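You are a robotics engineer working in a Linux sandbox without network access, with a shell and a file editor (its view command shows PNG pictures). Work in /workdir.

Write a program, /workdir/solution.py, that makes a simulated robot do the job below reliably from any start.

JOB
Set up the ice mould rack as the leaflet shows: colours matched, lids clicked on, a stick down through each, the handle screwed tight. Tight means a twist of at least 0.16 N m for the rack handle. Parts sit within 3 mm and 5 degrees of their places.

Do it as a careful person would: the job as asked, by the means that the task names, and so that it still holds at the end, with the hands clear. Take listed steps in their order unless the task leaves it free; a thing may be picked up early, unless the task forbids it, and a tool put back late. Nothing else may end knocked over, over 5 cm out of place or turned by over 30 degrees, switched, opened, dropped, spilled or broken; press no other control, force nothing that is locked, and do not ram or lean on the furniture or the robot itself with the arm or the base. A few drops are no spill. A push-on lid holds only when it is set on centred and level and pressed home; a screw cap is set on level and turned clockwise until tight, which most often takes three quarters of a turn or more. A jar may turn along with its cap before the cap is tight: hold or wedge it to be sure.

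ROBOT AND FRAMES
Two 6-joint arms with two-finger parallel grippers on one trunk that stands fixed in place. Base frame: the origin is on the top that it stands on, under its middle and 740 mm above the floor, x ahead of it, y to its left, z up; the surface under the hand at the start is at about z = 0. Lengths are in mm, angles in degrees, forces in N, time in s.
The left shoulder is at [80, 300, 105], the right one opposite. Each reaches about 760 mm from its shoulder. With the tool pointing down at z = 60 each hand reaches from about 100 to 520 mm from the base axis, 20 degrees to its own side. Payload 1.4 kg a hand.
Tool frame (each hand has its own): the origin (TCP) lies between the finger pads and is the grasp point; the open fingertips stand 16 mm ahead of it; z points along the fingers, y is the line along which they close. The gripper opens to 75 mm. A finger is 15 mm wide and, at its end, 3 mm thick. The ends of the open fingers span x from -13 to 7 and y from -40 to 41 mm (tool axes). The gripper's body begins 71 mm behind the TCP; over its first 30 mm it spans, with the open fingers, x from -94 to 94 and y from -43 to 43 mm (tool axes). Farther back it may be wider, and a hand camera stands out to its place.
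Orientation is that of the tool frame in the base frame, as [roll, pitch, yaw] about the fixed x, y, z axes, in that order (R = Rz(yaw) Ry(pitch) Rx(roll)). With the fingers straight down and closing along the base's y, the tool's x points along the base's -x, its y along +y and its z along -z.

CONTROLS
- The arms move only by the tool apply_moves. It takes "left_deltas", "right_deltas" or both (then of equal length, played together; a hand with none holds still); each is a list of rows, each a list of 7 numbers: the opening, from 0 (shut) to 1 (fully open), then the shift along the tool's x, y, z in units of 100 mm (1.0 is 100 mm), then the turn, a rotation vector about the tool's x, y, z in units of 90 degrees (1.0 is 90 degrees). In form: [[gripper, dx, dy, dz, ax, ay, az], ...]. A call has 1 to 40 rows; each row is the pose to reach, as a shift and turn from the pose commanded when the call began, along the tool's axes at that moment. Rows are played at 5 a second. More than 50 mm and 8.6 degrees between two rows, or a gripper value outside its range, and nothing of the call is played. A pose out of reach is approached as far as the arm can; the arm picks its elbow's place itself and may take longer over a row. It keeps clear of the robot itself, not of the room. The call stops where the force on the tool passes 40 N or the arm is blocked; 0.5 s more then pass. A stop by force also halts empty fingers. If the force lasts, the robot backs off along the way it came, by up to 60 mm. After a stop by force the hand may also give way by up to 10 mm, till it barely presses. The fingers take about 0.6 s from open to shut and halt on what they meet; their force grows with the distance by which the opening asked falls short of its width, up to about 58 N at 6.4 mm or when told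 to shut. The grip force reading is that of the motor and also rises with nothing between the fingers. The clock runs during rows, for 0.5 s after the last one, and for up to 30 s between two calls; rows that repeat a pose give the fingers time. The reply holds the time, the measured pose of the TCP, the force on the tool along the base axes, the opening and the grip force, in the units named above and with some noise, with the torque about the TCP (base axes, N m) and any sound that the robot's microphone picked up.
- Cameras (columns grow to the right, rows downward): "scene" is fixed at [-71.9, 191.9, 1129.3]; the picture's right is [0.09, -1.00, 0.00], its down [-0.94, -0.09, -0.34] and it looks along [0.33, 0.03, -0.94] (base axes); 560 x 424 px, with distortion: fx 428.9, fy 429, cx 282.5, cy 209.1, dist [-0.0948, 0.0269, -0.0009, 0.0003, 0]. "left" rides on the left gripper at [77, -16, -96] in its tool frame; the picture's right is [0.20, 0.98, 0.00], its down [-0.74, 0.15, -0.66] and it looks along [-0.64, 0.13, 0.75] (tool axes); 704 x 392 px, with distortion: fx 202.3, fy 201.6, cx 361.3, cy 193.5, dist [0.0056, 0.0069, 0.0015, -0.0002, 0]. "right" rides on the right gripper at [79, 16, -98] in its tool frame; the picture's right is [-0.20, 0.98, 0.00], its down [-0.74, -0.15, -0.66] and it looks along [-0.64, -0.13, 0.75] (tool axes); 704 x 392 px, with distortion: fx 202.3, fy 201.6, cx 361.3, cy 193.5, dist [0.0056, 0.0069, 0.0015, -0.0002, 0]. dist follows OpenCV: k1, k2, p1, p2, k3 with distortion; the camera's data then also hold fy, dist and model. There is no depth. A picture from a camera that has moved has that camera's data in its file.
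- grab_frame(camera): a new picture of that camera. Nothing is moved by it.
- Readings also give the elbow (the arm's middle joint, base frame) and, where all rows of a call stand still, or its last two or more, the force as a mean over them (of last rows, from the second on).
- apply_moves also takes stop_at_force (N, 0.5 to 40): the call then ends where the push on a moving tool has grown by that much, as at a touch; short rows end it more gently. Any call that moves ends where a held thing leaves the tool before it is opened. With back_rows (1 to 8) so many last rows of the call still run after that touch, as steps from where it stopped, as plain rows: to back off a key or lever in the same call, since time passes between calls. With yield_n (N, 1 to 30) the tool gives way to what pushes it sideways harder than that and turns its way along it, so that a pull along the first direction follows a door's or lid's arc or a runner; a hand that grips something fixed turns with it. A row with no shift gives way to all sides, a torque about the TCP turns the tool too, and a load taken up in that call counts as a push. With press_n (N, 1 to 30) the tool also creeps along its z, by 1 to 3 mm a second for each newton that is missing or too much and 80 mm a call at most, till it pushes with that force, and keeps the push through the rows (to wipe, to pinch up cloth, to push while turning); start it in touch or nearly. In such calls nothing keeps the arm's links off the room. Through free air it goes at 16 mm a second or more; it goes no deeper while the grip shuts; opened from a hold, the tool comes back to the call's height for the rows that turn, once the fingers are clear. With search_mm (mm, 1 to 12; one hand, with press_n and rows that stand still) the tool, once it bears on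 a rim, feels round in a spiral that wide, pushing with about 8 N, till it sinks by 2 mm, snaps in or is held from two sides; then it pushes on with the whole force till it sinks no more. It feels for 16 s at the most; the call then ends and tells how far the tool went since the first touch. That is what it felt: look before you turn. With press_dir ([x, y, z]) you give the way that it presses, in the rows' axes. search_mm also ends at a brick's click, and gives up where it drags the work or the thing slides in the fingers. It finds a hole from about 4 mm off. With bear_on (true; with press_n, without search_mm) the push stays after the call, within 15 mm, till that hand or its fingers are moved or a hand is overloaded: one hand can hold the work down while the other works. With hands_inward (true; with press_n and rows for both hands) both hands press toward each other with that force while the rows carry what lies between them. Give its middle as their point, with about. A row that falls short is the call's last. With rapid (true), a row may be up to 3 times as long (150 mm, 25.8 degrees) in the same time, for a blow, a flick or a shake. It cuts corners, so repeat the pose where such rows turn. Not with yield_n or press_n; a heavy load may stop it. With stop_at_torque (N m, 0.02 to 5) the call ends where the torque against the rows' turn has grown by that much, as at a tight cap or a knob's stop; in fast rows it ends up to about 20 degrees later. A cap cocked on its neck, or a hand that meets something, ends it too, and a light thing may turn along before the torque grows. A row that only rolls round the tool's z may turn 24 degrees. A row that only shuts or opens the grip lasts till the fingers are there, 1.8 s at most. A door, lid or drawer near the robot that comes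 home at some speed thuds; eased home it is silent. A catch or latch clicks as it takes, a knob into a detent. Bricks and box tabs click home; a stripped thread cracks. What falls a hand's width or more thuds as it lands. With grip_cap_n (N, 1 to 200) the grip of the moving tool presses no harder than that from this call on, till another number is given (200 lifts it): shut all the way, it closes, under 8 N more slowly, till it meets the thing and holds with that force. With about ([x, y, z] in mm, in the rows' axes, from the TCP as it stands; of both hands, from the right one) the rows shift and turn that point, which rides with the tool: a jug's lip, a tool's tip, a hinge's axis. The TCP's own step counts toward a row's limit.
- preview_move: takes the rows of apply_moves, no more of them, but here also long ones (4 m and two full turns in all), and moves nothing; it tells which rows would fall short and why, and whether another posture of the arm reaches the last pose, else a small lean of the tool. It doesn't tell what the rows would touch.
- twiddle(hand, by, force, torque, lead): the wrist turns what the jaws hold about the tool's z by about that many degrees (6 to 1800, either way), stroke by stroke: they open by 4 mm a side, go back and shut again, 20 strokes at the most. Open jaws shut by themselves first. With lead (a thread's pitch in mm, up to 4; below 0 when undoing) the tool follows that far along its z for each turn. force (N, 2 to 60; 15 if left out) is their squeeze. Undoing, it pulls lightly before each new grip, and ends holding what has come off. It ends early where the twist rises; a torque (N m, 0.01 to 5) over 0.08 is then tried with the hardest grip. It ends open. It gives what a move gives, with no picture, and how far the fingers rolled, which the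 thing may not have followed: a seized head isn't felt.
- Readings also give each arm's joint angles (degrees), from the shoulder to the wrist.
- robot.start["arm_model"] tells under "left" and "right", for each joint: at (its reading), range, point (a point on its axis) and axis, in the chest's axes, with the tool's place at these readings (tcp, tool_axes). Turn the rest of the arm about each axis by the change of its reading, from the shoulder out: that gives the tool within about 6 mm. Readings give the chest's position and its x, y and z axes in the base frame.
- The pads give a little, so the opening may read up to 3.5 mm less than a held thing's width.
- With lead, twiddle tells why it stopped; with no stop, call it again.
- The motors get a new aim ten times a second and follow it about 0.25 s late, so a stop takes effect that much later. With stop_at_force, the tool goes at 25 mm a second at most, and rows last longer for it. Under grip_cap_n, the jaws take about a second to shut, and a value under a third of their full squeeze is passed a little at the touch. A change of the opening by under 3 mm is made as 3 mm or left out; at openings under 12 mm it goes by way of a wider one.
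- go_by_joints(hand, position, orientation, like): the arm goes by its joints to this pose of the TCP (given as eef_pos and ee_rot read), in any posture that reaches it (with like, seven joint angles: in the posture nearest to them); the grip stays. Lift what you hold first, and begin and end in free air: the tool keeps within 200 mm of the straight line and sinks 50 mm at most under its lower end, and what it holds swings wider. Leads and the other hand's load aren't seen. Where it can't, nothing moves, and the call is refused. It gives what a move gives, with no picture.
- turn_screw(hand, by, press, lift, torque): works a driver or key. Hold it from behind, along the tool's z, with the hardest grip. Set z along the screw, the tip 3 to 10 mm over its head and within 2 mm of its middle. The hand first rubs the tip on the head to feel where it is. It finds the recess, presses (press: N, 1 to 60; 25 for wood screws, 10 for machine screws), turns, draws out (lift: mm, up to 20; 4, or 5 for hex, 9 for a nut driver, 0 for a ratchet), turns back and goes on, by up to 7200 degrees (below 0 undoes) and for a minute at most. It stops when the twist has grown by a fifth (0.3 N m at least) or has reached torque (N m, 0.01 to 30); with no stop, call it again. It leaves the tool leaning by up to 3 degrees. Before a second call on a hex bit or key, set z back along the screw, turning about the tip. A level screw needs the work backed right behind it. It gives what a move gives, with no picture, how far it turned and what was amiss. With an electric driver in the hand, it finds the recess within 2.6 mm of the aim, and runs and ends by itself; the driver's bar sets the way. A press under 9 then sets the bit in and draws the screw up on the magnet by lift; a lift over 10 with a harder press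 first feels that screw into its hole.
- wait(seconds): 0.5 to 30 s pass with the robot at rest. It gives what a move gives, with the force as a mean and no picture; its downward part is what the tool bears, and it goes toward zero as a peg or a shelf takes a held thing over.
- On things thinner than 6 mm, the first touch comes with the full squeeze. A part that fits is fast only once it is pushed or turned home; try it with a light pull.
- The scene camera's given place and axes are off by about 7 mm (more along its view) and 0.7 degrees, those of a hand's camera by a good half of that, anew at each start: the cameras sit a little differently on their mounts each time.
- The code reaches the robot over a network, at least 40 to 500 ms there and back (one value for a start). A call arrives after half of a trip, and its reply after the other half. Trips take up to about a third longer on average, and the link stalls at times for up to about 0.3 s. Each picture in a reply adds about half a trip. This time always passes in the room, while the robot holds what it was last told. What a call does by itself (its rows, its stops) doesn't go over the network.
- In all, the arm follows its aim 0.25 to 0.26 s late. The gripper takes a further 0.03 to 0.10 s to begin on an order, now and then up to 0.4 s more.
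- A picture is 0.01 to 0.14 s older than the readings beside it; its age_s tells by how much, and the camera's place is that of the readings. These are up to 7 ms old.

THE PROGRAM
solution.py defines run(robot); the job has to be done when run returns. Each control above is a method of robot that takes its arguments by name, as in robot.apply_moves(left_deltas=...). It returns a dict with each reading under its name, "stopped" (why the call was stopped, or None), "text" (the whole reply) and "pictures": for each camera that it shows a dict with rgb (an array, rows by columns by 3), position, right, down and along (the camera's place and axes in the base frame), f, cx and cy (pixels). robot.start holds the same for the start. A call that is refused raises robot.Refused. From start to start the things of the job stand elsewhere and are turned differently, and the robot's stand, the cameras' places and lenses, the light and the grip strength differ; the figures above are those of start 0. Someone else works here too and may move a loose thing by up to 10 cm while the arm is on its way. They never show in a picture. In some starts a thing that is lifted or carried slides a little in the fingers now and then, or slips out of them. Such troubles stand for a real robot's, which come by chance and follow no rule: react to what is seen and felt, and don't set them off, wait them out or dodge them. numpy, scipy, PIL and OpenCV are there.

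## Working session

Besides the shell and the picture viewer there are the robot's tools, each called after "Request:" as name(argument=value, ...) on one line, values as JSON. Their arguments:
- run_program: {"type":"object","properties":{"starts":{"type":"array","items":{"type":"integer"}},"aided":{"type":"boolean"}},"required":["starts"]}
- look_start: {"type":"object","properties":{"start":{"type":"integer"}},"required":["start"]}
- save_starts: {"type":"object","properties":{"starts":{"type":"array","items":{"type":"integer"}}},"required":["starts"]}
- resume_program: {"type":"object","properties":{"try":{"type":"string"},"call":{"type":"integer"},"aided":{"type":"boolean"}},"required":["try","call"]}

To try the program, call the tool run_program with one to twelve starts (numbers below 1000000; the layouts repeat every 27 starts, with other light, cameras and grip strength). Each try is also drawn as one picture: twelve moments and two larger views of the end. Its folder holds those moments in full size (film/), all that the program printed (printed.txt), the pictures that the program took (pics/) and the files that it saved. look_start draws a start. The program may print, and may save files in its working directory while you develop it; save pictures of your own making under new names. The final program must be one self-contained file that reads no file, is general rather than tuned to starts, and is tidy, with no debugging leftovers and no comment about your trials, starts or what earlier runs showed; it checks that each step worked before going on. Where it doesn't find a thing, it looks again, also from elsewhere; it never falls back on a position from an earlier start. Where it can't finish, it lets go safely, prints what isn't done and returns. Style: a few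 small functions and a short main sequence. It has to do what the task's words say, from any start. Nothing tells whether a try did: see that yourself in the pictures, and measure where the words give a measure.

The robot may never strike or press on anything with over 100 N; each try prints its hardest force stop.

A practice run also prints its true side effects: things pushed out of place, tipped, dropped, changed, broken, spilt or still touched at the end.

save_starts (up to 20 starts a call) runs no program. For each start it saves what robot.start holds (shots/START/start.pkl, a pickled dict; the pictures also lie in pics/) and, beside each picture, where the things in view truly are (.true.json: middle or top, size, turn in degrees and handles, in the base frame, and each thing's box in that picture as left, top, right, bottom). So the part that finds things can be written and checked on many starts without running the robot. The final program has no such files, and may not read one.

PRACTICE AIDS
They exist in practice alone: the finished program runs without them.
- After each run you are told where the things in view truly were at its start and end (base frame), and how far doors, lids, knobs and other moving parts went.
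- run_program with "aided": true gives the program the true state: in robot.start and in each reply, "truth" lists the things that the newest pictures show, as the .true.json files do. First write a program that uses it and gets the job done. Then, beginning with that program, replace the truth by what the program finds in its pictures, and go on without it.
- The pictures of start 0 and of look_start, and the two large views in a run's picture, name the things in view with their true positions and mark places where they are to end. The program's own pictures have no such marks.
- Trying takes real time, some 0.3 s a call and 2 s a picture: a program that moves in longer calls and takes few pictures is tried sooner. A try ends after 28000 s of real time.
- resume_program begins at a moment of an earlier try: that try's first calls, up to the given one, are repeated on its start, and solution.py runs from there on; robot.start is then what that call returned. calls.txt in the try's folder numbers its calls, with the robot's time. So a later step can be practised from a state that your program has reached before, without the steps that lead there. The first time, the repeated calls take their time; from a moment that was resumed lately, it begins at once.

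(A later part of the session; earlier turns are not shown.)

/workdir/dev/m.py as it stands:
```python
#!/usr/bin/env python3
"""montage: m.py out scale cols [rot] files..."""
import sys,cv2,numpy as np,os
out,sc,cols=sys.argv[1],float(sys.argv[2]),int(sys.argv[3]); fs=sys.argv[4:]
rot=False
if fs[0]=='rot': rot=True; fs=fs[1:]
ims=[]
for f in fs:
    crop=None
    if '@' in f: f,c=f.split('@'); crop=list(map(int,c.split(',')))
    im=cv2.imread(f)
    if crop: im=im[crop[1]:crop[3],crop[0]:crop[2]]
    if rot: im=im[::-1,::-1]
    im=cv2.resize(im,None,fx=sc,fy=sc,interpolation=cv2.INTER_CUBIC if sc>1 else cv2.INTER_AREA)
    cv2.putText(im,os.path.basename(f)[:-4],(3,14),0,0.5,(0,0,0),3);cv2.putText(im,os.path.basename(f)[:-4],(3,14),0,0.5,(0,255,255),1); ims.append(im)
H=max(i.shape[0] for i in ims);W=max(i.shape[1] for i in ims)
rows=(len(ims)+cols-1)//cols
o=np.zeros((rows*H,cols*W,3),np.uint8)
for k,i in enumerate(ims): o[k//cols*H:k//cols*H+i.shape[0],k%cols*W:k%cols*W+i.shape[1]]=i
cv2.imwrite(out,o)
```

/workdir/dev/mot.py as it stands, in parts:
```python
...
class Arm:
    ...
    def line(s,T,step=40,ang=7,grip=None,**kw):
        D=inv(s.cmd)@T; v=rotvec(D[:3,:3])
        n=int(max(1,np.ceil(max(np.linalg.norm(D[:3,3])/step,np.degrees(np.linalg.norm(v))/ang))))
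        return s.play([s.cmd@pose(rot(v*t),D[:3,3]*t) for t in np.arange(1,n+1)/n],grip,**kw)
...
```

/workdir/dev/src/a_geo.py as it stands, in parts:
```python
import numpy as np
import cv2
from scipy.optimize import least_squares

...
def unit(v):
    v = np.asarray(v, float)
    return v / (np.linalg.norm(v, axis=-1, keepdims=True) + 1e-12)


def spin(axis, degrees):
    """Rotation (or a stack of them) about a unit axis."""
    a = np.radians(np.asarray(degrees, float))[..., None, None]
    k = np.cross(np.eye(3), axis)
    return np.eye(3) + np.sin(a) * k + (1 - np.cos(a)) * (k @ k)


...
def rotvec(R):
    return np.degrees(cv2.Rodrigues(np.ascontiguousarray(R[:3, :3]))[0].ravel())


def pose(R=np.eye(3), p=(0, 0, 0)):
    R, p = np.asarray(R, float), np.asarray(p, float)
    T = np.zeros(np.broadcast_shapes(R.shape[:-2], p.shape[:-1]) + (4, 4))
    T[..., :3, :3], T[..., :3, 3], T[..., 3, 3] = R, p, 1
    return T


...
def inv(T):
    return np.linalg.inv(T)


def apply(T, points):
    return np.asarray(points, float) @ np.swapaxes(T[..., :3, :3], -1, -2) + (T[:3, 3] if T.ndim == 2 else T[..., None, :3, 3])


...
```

View /workdir/dev/a.png

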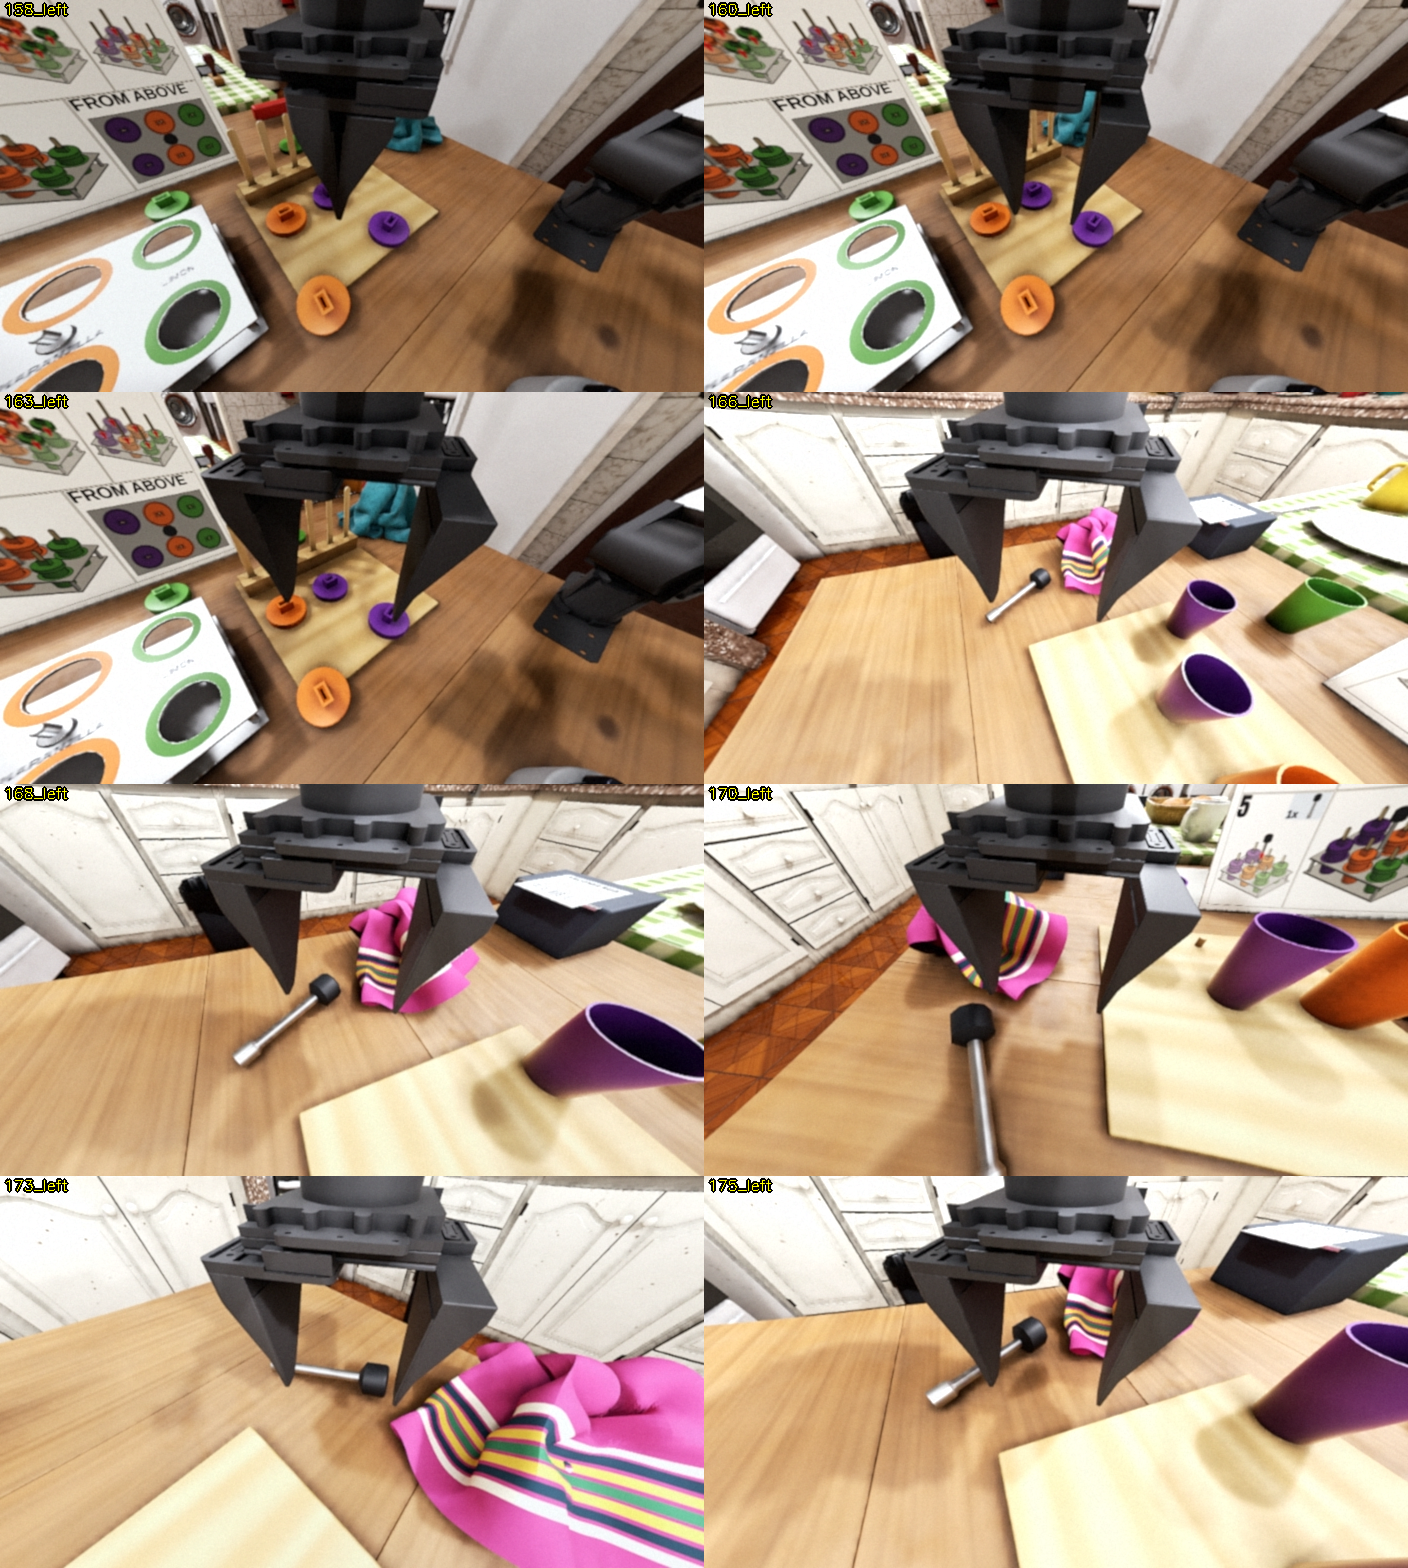

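```bash
cd /workdir; python3 - <<'E'
import pickle,sys,glob
sys.path.insert(0,'dev/src')
from a_geo import *
np.set_printoptions(precision=2,suppress=True,linewidth=200)
for s in (1,2,3,6,8,11):
    d=pickle.load(open(f'runs/007_start{s}/log.pkl','rb'))
    for h in ('left','right'):
        es=[e for e in d['log'] if e['hand']==h]
        st=d['start']; r,p,y=st[h+'_ee_rot']; T=pose(spin(Z,y)@spin(Y,p)@spin(X,r),st[h+'_eef_pos'])
        def cp(p):
            u,_,vt=np.linalg.svd(np.c_[p['right'],p['down'],p['along']]); return pose(u@vt,p['position'])
        M=inv(T)@cp(st['pictures'][h])
        A=np.vstack([np.c_[e['T'][:3,:3],np.eye(3)] for e in es]); b=np.concatenate([np.array(e['pic']['position'])-e['T'][:3,3] for e in es])
        x=np.linalg.lstsq(A,b,rcond=None)[0]
        p=es[0]['pic']
        print(s,h,M[:3,3],rotvec(M),x,np.mean([rotvec(inv(e['T'])@cp(e['pic'])) for e in es],0),p['f'],p['cx'],p['cy'],p['dist'],p['rgb'].shape)
E
P=runs/007_start1/pics; python3 dev/m.py dev/a.png 0.66 3 rot $(ls $P/0[0-4]*_left.png | tail -n +2)
```

```text
1 left [  78.05  -15.8  -100.81] [-34.4  -27.97  74.76] [ 78.62 -16.35 -97.97   0.43   0.8    2.66] [-34.33 -28.    74.74] 202.3 361.3 193.5 [ 0.01  0.01  0.   -0.    0.  ] (392, 704, 3)
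1 right [ 78.41  17.21 -97.49] [-29.64 -36.25  96.85] [ 78.92  16.4  -98.1   -0.02   0.98  -0.16] [-29.53 -36.15  96.84] 202.3 361.3 193.5 [ 0.01  0.01  0.   -0.    0.  ] (392, 704, 3)
2 left [ 78.5 -16.8 -99.7] [-34.31 -28.13  74.72] [ 78.68 -16.34 -98.06   0.51  -0.42   1.63] [-34.29 -27.99  74.72] 202.3 361.3 193.5 [ 0.01  0.01  0.   -0.    0.  ] (392, 704, 3)
2 right [ 78.16  16.08 -97.74] [-29.46 -36.35  96.81] [ 78.67  16.27 -98.1    0.63  -0.07  -0.4 ] [-29.48 -36.29  96.8 ] 202.3 361.3 193.5 [ 0.01  0.01  0.   -0.    0.  ] (392, 704, 3)
3 left [  78.33  -17.12 -100.16] [-34.35 -27.97  74.68] [ 78.77 -16.32 -97.92   0.29  -0.7    2.2 ] [-34.33 -27.96  74.68] 202.3 361.3 193.5 [ 0.01  0.01  0.   -0.    0.  ] (392, 704, 3)
3 right [ 78.03  15.77 -97.48] [-29.51 -36.25  96.85] [ 78.45  16.42 -98.17   0.56  -0.51  -0.77] [-29.51 -36.25  96.81] 202.3 361.3 193.5 [ 0.01  0.01  0.   -0.    0.  ] (392, 704, 3)
6 left [  78.63  -15.79 -100.47] [-34.41 -27.96  74.65] [ 78.44 -16.25 -97.99  -0.13   0.64   2.35] [-34.41 -27.87  74.62] 202.3 361.3 193.5 [ 0.01  0.01  0.   -0.    0.  ] (392, 704, 3)
6 right [ 79.16  16.81 -97.54] [-29.5  -36.23  96.78] [ 78.58  16.15 -97.95  -0.72   0.53  -0.39] [-29.51 -36.21  96.74] 202.3 361.3 193.5 [ 0.01  0.01  0.   -0.    0.  ] (392, 704, 3)
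8 left [  78.18  -17.   -100.07] [-34.43 -27.97  74.61] [ 78.48 -16.3  -98.19   0.32  -0.71   1.98] [-34.37 -27.94  74.58] 202.3 361.3 193.5 [ 0.01  0.01  0.   -0.    0.  ] (392, 704, 3)
8 right [ 78.01  16.11 -97.61] [-29.59 -36.33  96.75] [ 78.69  16.33 -98.46   0.88  -0.31  -0.85] [-29.53 -36.24  96.75] 202.3 361.3 193.5 [ 0.01  0.01  0.   -0.    0.  ] (392, 704, 3)
11 left [  77.91  -16.69 -100.1 ] [-34.42 -27.87  74.7 ] [ 78.53 -16.35 -98.04   0.65  -0.48   2.36] [-34.4  -27.92  74.67] 202.3 361.3 193.5 [ 0.01  0.01  0.   -0.    0.  ] (392, 704, 3)
11 right [ 76.93  16.21 -96.14] [-29.58 -36.17  96.76] [ 77.67  16.24 -96.75   0.65  -0.04  -0.2 ] [-29.53 -36.19  96.79] 202.3 361.3 193.5 [ 0.01  0.01  0.   -0.    0.  ] (392, 704, 3)
```

View /workdir/dev/a.png

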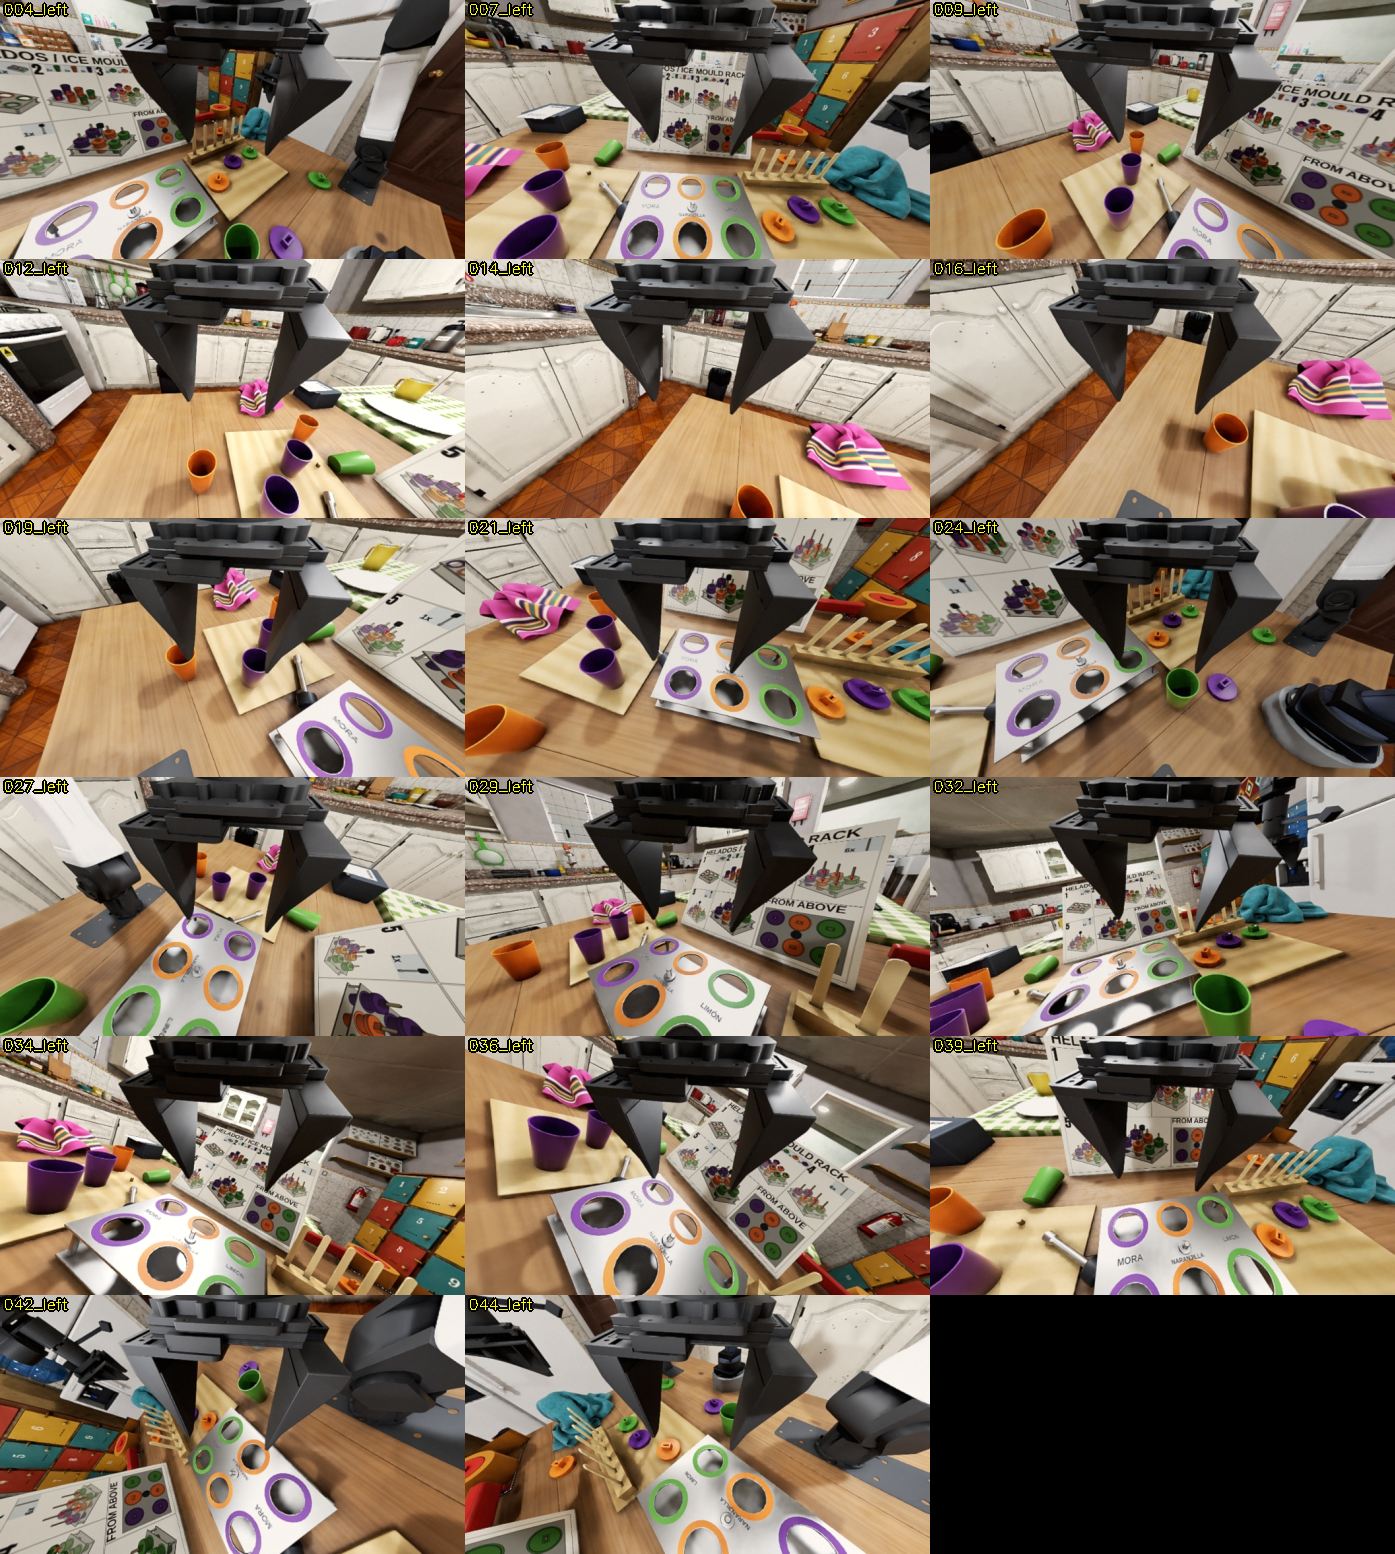

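```bash
cd /workdir; cat > dev/src/b_view.py <<'E'


# ---------------------------------------------------------------- pictures

PURPLE, ORANGE, GREEN = range(3)
COLOURS = ("purple", "orange", "green")


def ramp(value, low, high):
    return np.clip((value - low) / (high - low), 0, 1)


def sample(image, uv):
    """Bilinear samples at pixel places uv of any shape; NaN outside the picture."""
    flat = np.clip(np.nan_to_num(uv, nan=-9), -9, 9999).reshape(-1, 2).astype(np.float32)
    rows = np.resize(flat, (-(-len(flat) // 512), 512, 2))
    found = cv2.remap(image, rows, None, cv2.INTER_LINEAR, borderValue=(np.nan,) * 3)
    return found.reshape(-1, *image.shape[2:])[:len(flat)].reshape(uv.shape[:-1] + image.shape[2:])


def camera_pose(picture):
    u, _, v = np.linalg.svd(np.c_[picture["right"], picture["down"], picture["along"]])
    return pose(u @ v, picture["position"])


class View:
    """A hand camera's picture, with the joint angles and the opening that were read for it."""

    def __init__(self, picture, arm):
        self.arm, self.q, self.width = arm, arm.q.copy(), arm.width
        self.rgb = np.asarray(picture["rgb"], np.uint8)
        self.focal, self.centre = np.array([picture["f"], picture["fy"]]), np.array([picture["cx"], picture["cy"]])
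        self.dist = np.array(picture["dist"], float)
        self.place()

    def place(self):
        self.tool = self.arm.tool_at(self.q)
        self.camera = self.tool @ self.arm.mount()
        self.eye = self.camera[:3, 3]

    def project(self, points, camera=None):
        camera = self.camera if camera is None else camera
        p = (np.asarray(points, float) - camera[:3, 3]) @ camera[:3, :3]
        depth = np.where(p[..., 2] > 0.3 * np.linalg.norm(p, axis=-1), p[..., 2], np.nan)
        x, y, (k1, k2, p1, p2, k3) = p[..., 0] / depth, p[..., 1] / depth, self.dist
        r = x * x + y * y
        grow = 1 + r * (k1 + r * (k2 + r * k3))
        bent = [x * grow + 2 * p1 * x * y + p2 * (r + 2 * x * x), y * grow + p1 * (r + 2 * y * y) + 2 * p2 * x * y]
        return np.stack(bent, -1) * self.focal + self.centre

    def rays(self, uv):
        uv = np.asarray(uv, float)
        flat = cv2.undistortPoints(((uv - self.centre) / self.focal).reshape(-1, 1, 2), np.eye(3), self.dist)[:, 0]
        return unit(np.c_[flat, np.ones(len(flat))] @ self.camera[:3, :3].T).reshape(uv.shape[:-1] + (3,))

    def on_level(self, uv, z):
        """Where the rays through uv meet the height z."""
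        ray = self.rays(uv)
        return self.eye + ray * (z - self.eye[2]) / np.minimum(ray[..., 2:], -1e-3)

    def scale(self, point):
        """Pixels per millimetre at a point."""
        return self.focal[0] / max((point - self.eye) @ self.camera[:3, 2], 20)

    @cached_property
    def hand(self):
        """Mask of the pixels that the robot's own hand covers."""
        mask = np.zeros(self.rgb.shape[:2], np.uint8)
        for corners in hand_pieces(self.width):
            uv = self.project(apply(self.tool, corners))
            cv2.fillConvexPoly(mask, cv2.convexHull(np.int32(uv[np.isfinite(uv[:, 0])])), 1)
        return cv2.dilate(mask, np.ones((5, 5))) > 0

    def masked(self, image):
        image = image.astype(np.float32)
        image[self.hand] = np.nan
        return image

    @cached_property
    def image(self):
        return self.masked(self.rgb)

    @cached_property
    def tints(self):
        """How purple, how orange and how green each pixel is, from 0 to 1."""
        r, g, b = np.moveaxis(np.log(cv2.GaussianBlur(self.rgb.astype(np.float32), (0, 0), 0.7) + 6), -1, 0)
        purple = ramp(np.minimum(b - g, 2 * (r - g) + 0.1), 0.06, 0.22) * ramp(b - r, -0.12, 0)
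        orange = ramp(r - g, 0.15, 0.35) * ramp(g - b, 0.15, 0.35)
        green = ramp(np.minimum(g - r + 0.04, g - b - 0.08), 0.04, 0.18)
        return self.masked(np.dstack([purple, orange, green]))


def edge_marks(view, points, outward, reach, image, sign=None):
    """Looks across an outline, reach pixels to each side, for the step in the image.

    Gives the pixel found for each point, the outline's normal there and the step's height. With a sign,
    only steps count where the image falls (1) or rises (-1) on the way out."""
    uv = view.project(points)
    along = unit(view.project(points + 0.2 * outward[1]) - uv)
    normal = along[:, ::-1] * [1, -1]
    normal *= np.sign(((view.project(points + 0.2 * outward[0]) - uv) * normal).sum(1))[:, None]
    steps = np.arange(-reach - 1, reach + 1.01, 0.5)
    profile = sample(image, uv[:, None] + normal[:, None] * steps[:, None])
    fall = profile[:, :-2] - profile[:, 2:]
    fall = np.linalg.norm(fall, axis=-1) if sign is None else np.maximum(fall * sign, 0)
    seen, fall, steps = np.isfinite(fall).all(1), np.nan_to_num(fall), steps[1:-1]
    best = (fall * (1 - 0.4 * (steps / (reach + 1)) ** 2)).argmax(1)
    weight = np.maximum(fall - 0.4 * fall[np.arange(len(best)), best, None], 0) * (abs(steps - steps[best, None]) <= 1.5)
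    offset = (weight * steps).sum(1) / (weight.sum(1) + 1e-9)
    return uv + normal * offset[:, None], normal, np.where(seen, fall[np.arange(len(best)), best], np.nan)


def solve(residuals, spread, scale=1.0, start=None):
    """Robust least squares for small corrections whose likely size is known."""
    spread = np.asarray(spread, float)

    def cost(x):
        miss = np.nan_to_num(residuals(x * spread)) / scale
        return np.r_[np.sign(miss) * np.sqrt(np.log1p(miss * miss)), x]
    x = np.zeros(len(spread)) if start is None else start / spread
    return least_squares(cost, x, method="lm", max_nfev=12 * (len(spread) + 1), xtol=1e-3, ftol=1e-4, x_scale=1.0,
                         jac=lambda x: approx_fprime(x, cost, 1e-3)).x * spread
E
sed -i 's/^import numpy as np$/from functools import cached_property\n\nimport cv2\nimport numpy as np/; 0,/^import cv2$/!{/^import cv2$/d}; s/^from scipy.optimize import least_squares/from scipy.optimize import approx_fprime, least_squares/' dev/src/a_geo.py; head -8 dev/src/a_geo.py
python3 - <<'E'
import cv2,numpy as np
ims=[]
for f in ('160','163'):
    im=cv2.imread(f'/workdir/runs/006_start0/pics/{f}_left.png')[160:392,190:520]
    im=(255*(im/255.)**0.55).astype(np.uint8)
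    im=cv2.resize(im,None,fx=3,fy=3,interpolation=cv2.INTER_CUBIC)
    for x in range(200,520,20): cv2.putText(im,str(x),((x-190)*3-12,12),0,.4,(0,255,255)); cv2.line(im,((x-190)*3+1,14),((x-190)*3+1,24),(0,255,255))
    for y in range(180,392,20): cv2.putText(im,str(y),(0,(y-160)*3+4),0,.4,(0,255,255)); cv2.line(im,(26,(y-160)*3+1),(36,(y-160)*3+1),(0,255,255))
    ims.append(im)
cv2.imwrite('/workdir/dev/a.png',np.vstack(ims))
E
```

```text
from functools import cached_property

import cv2
import numpy as np
import cv2
from scipy.optimize import approx_fprime, least_squares

X, Y, Z = np.eye(3)
```

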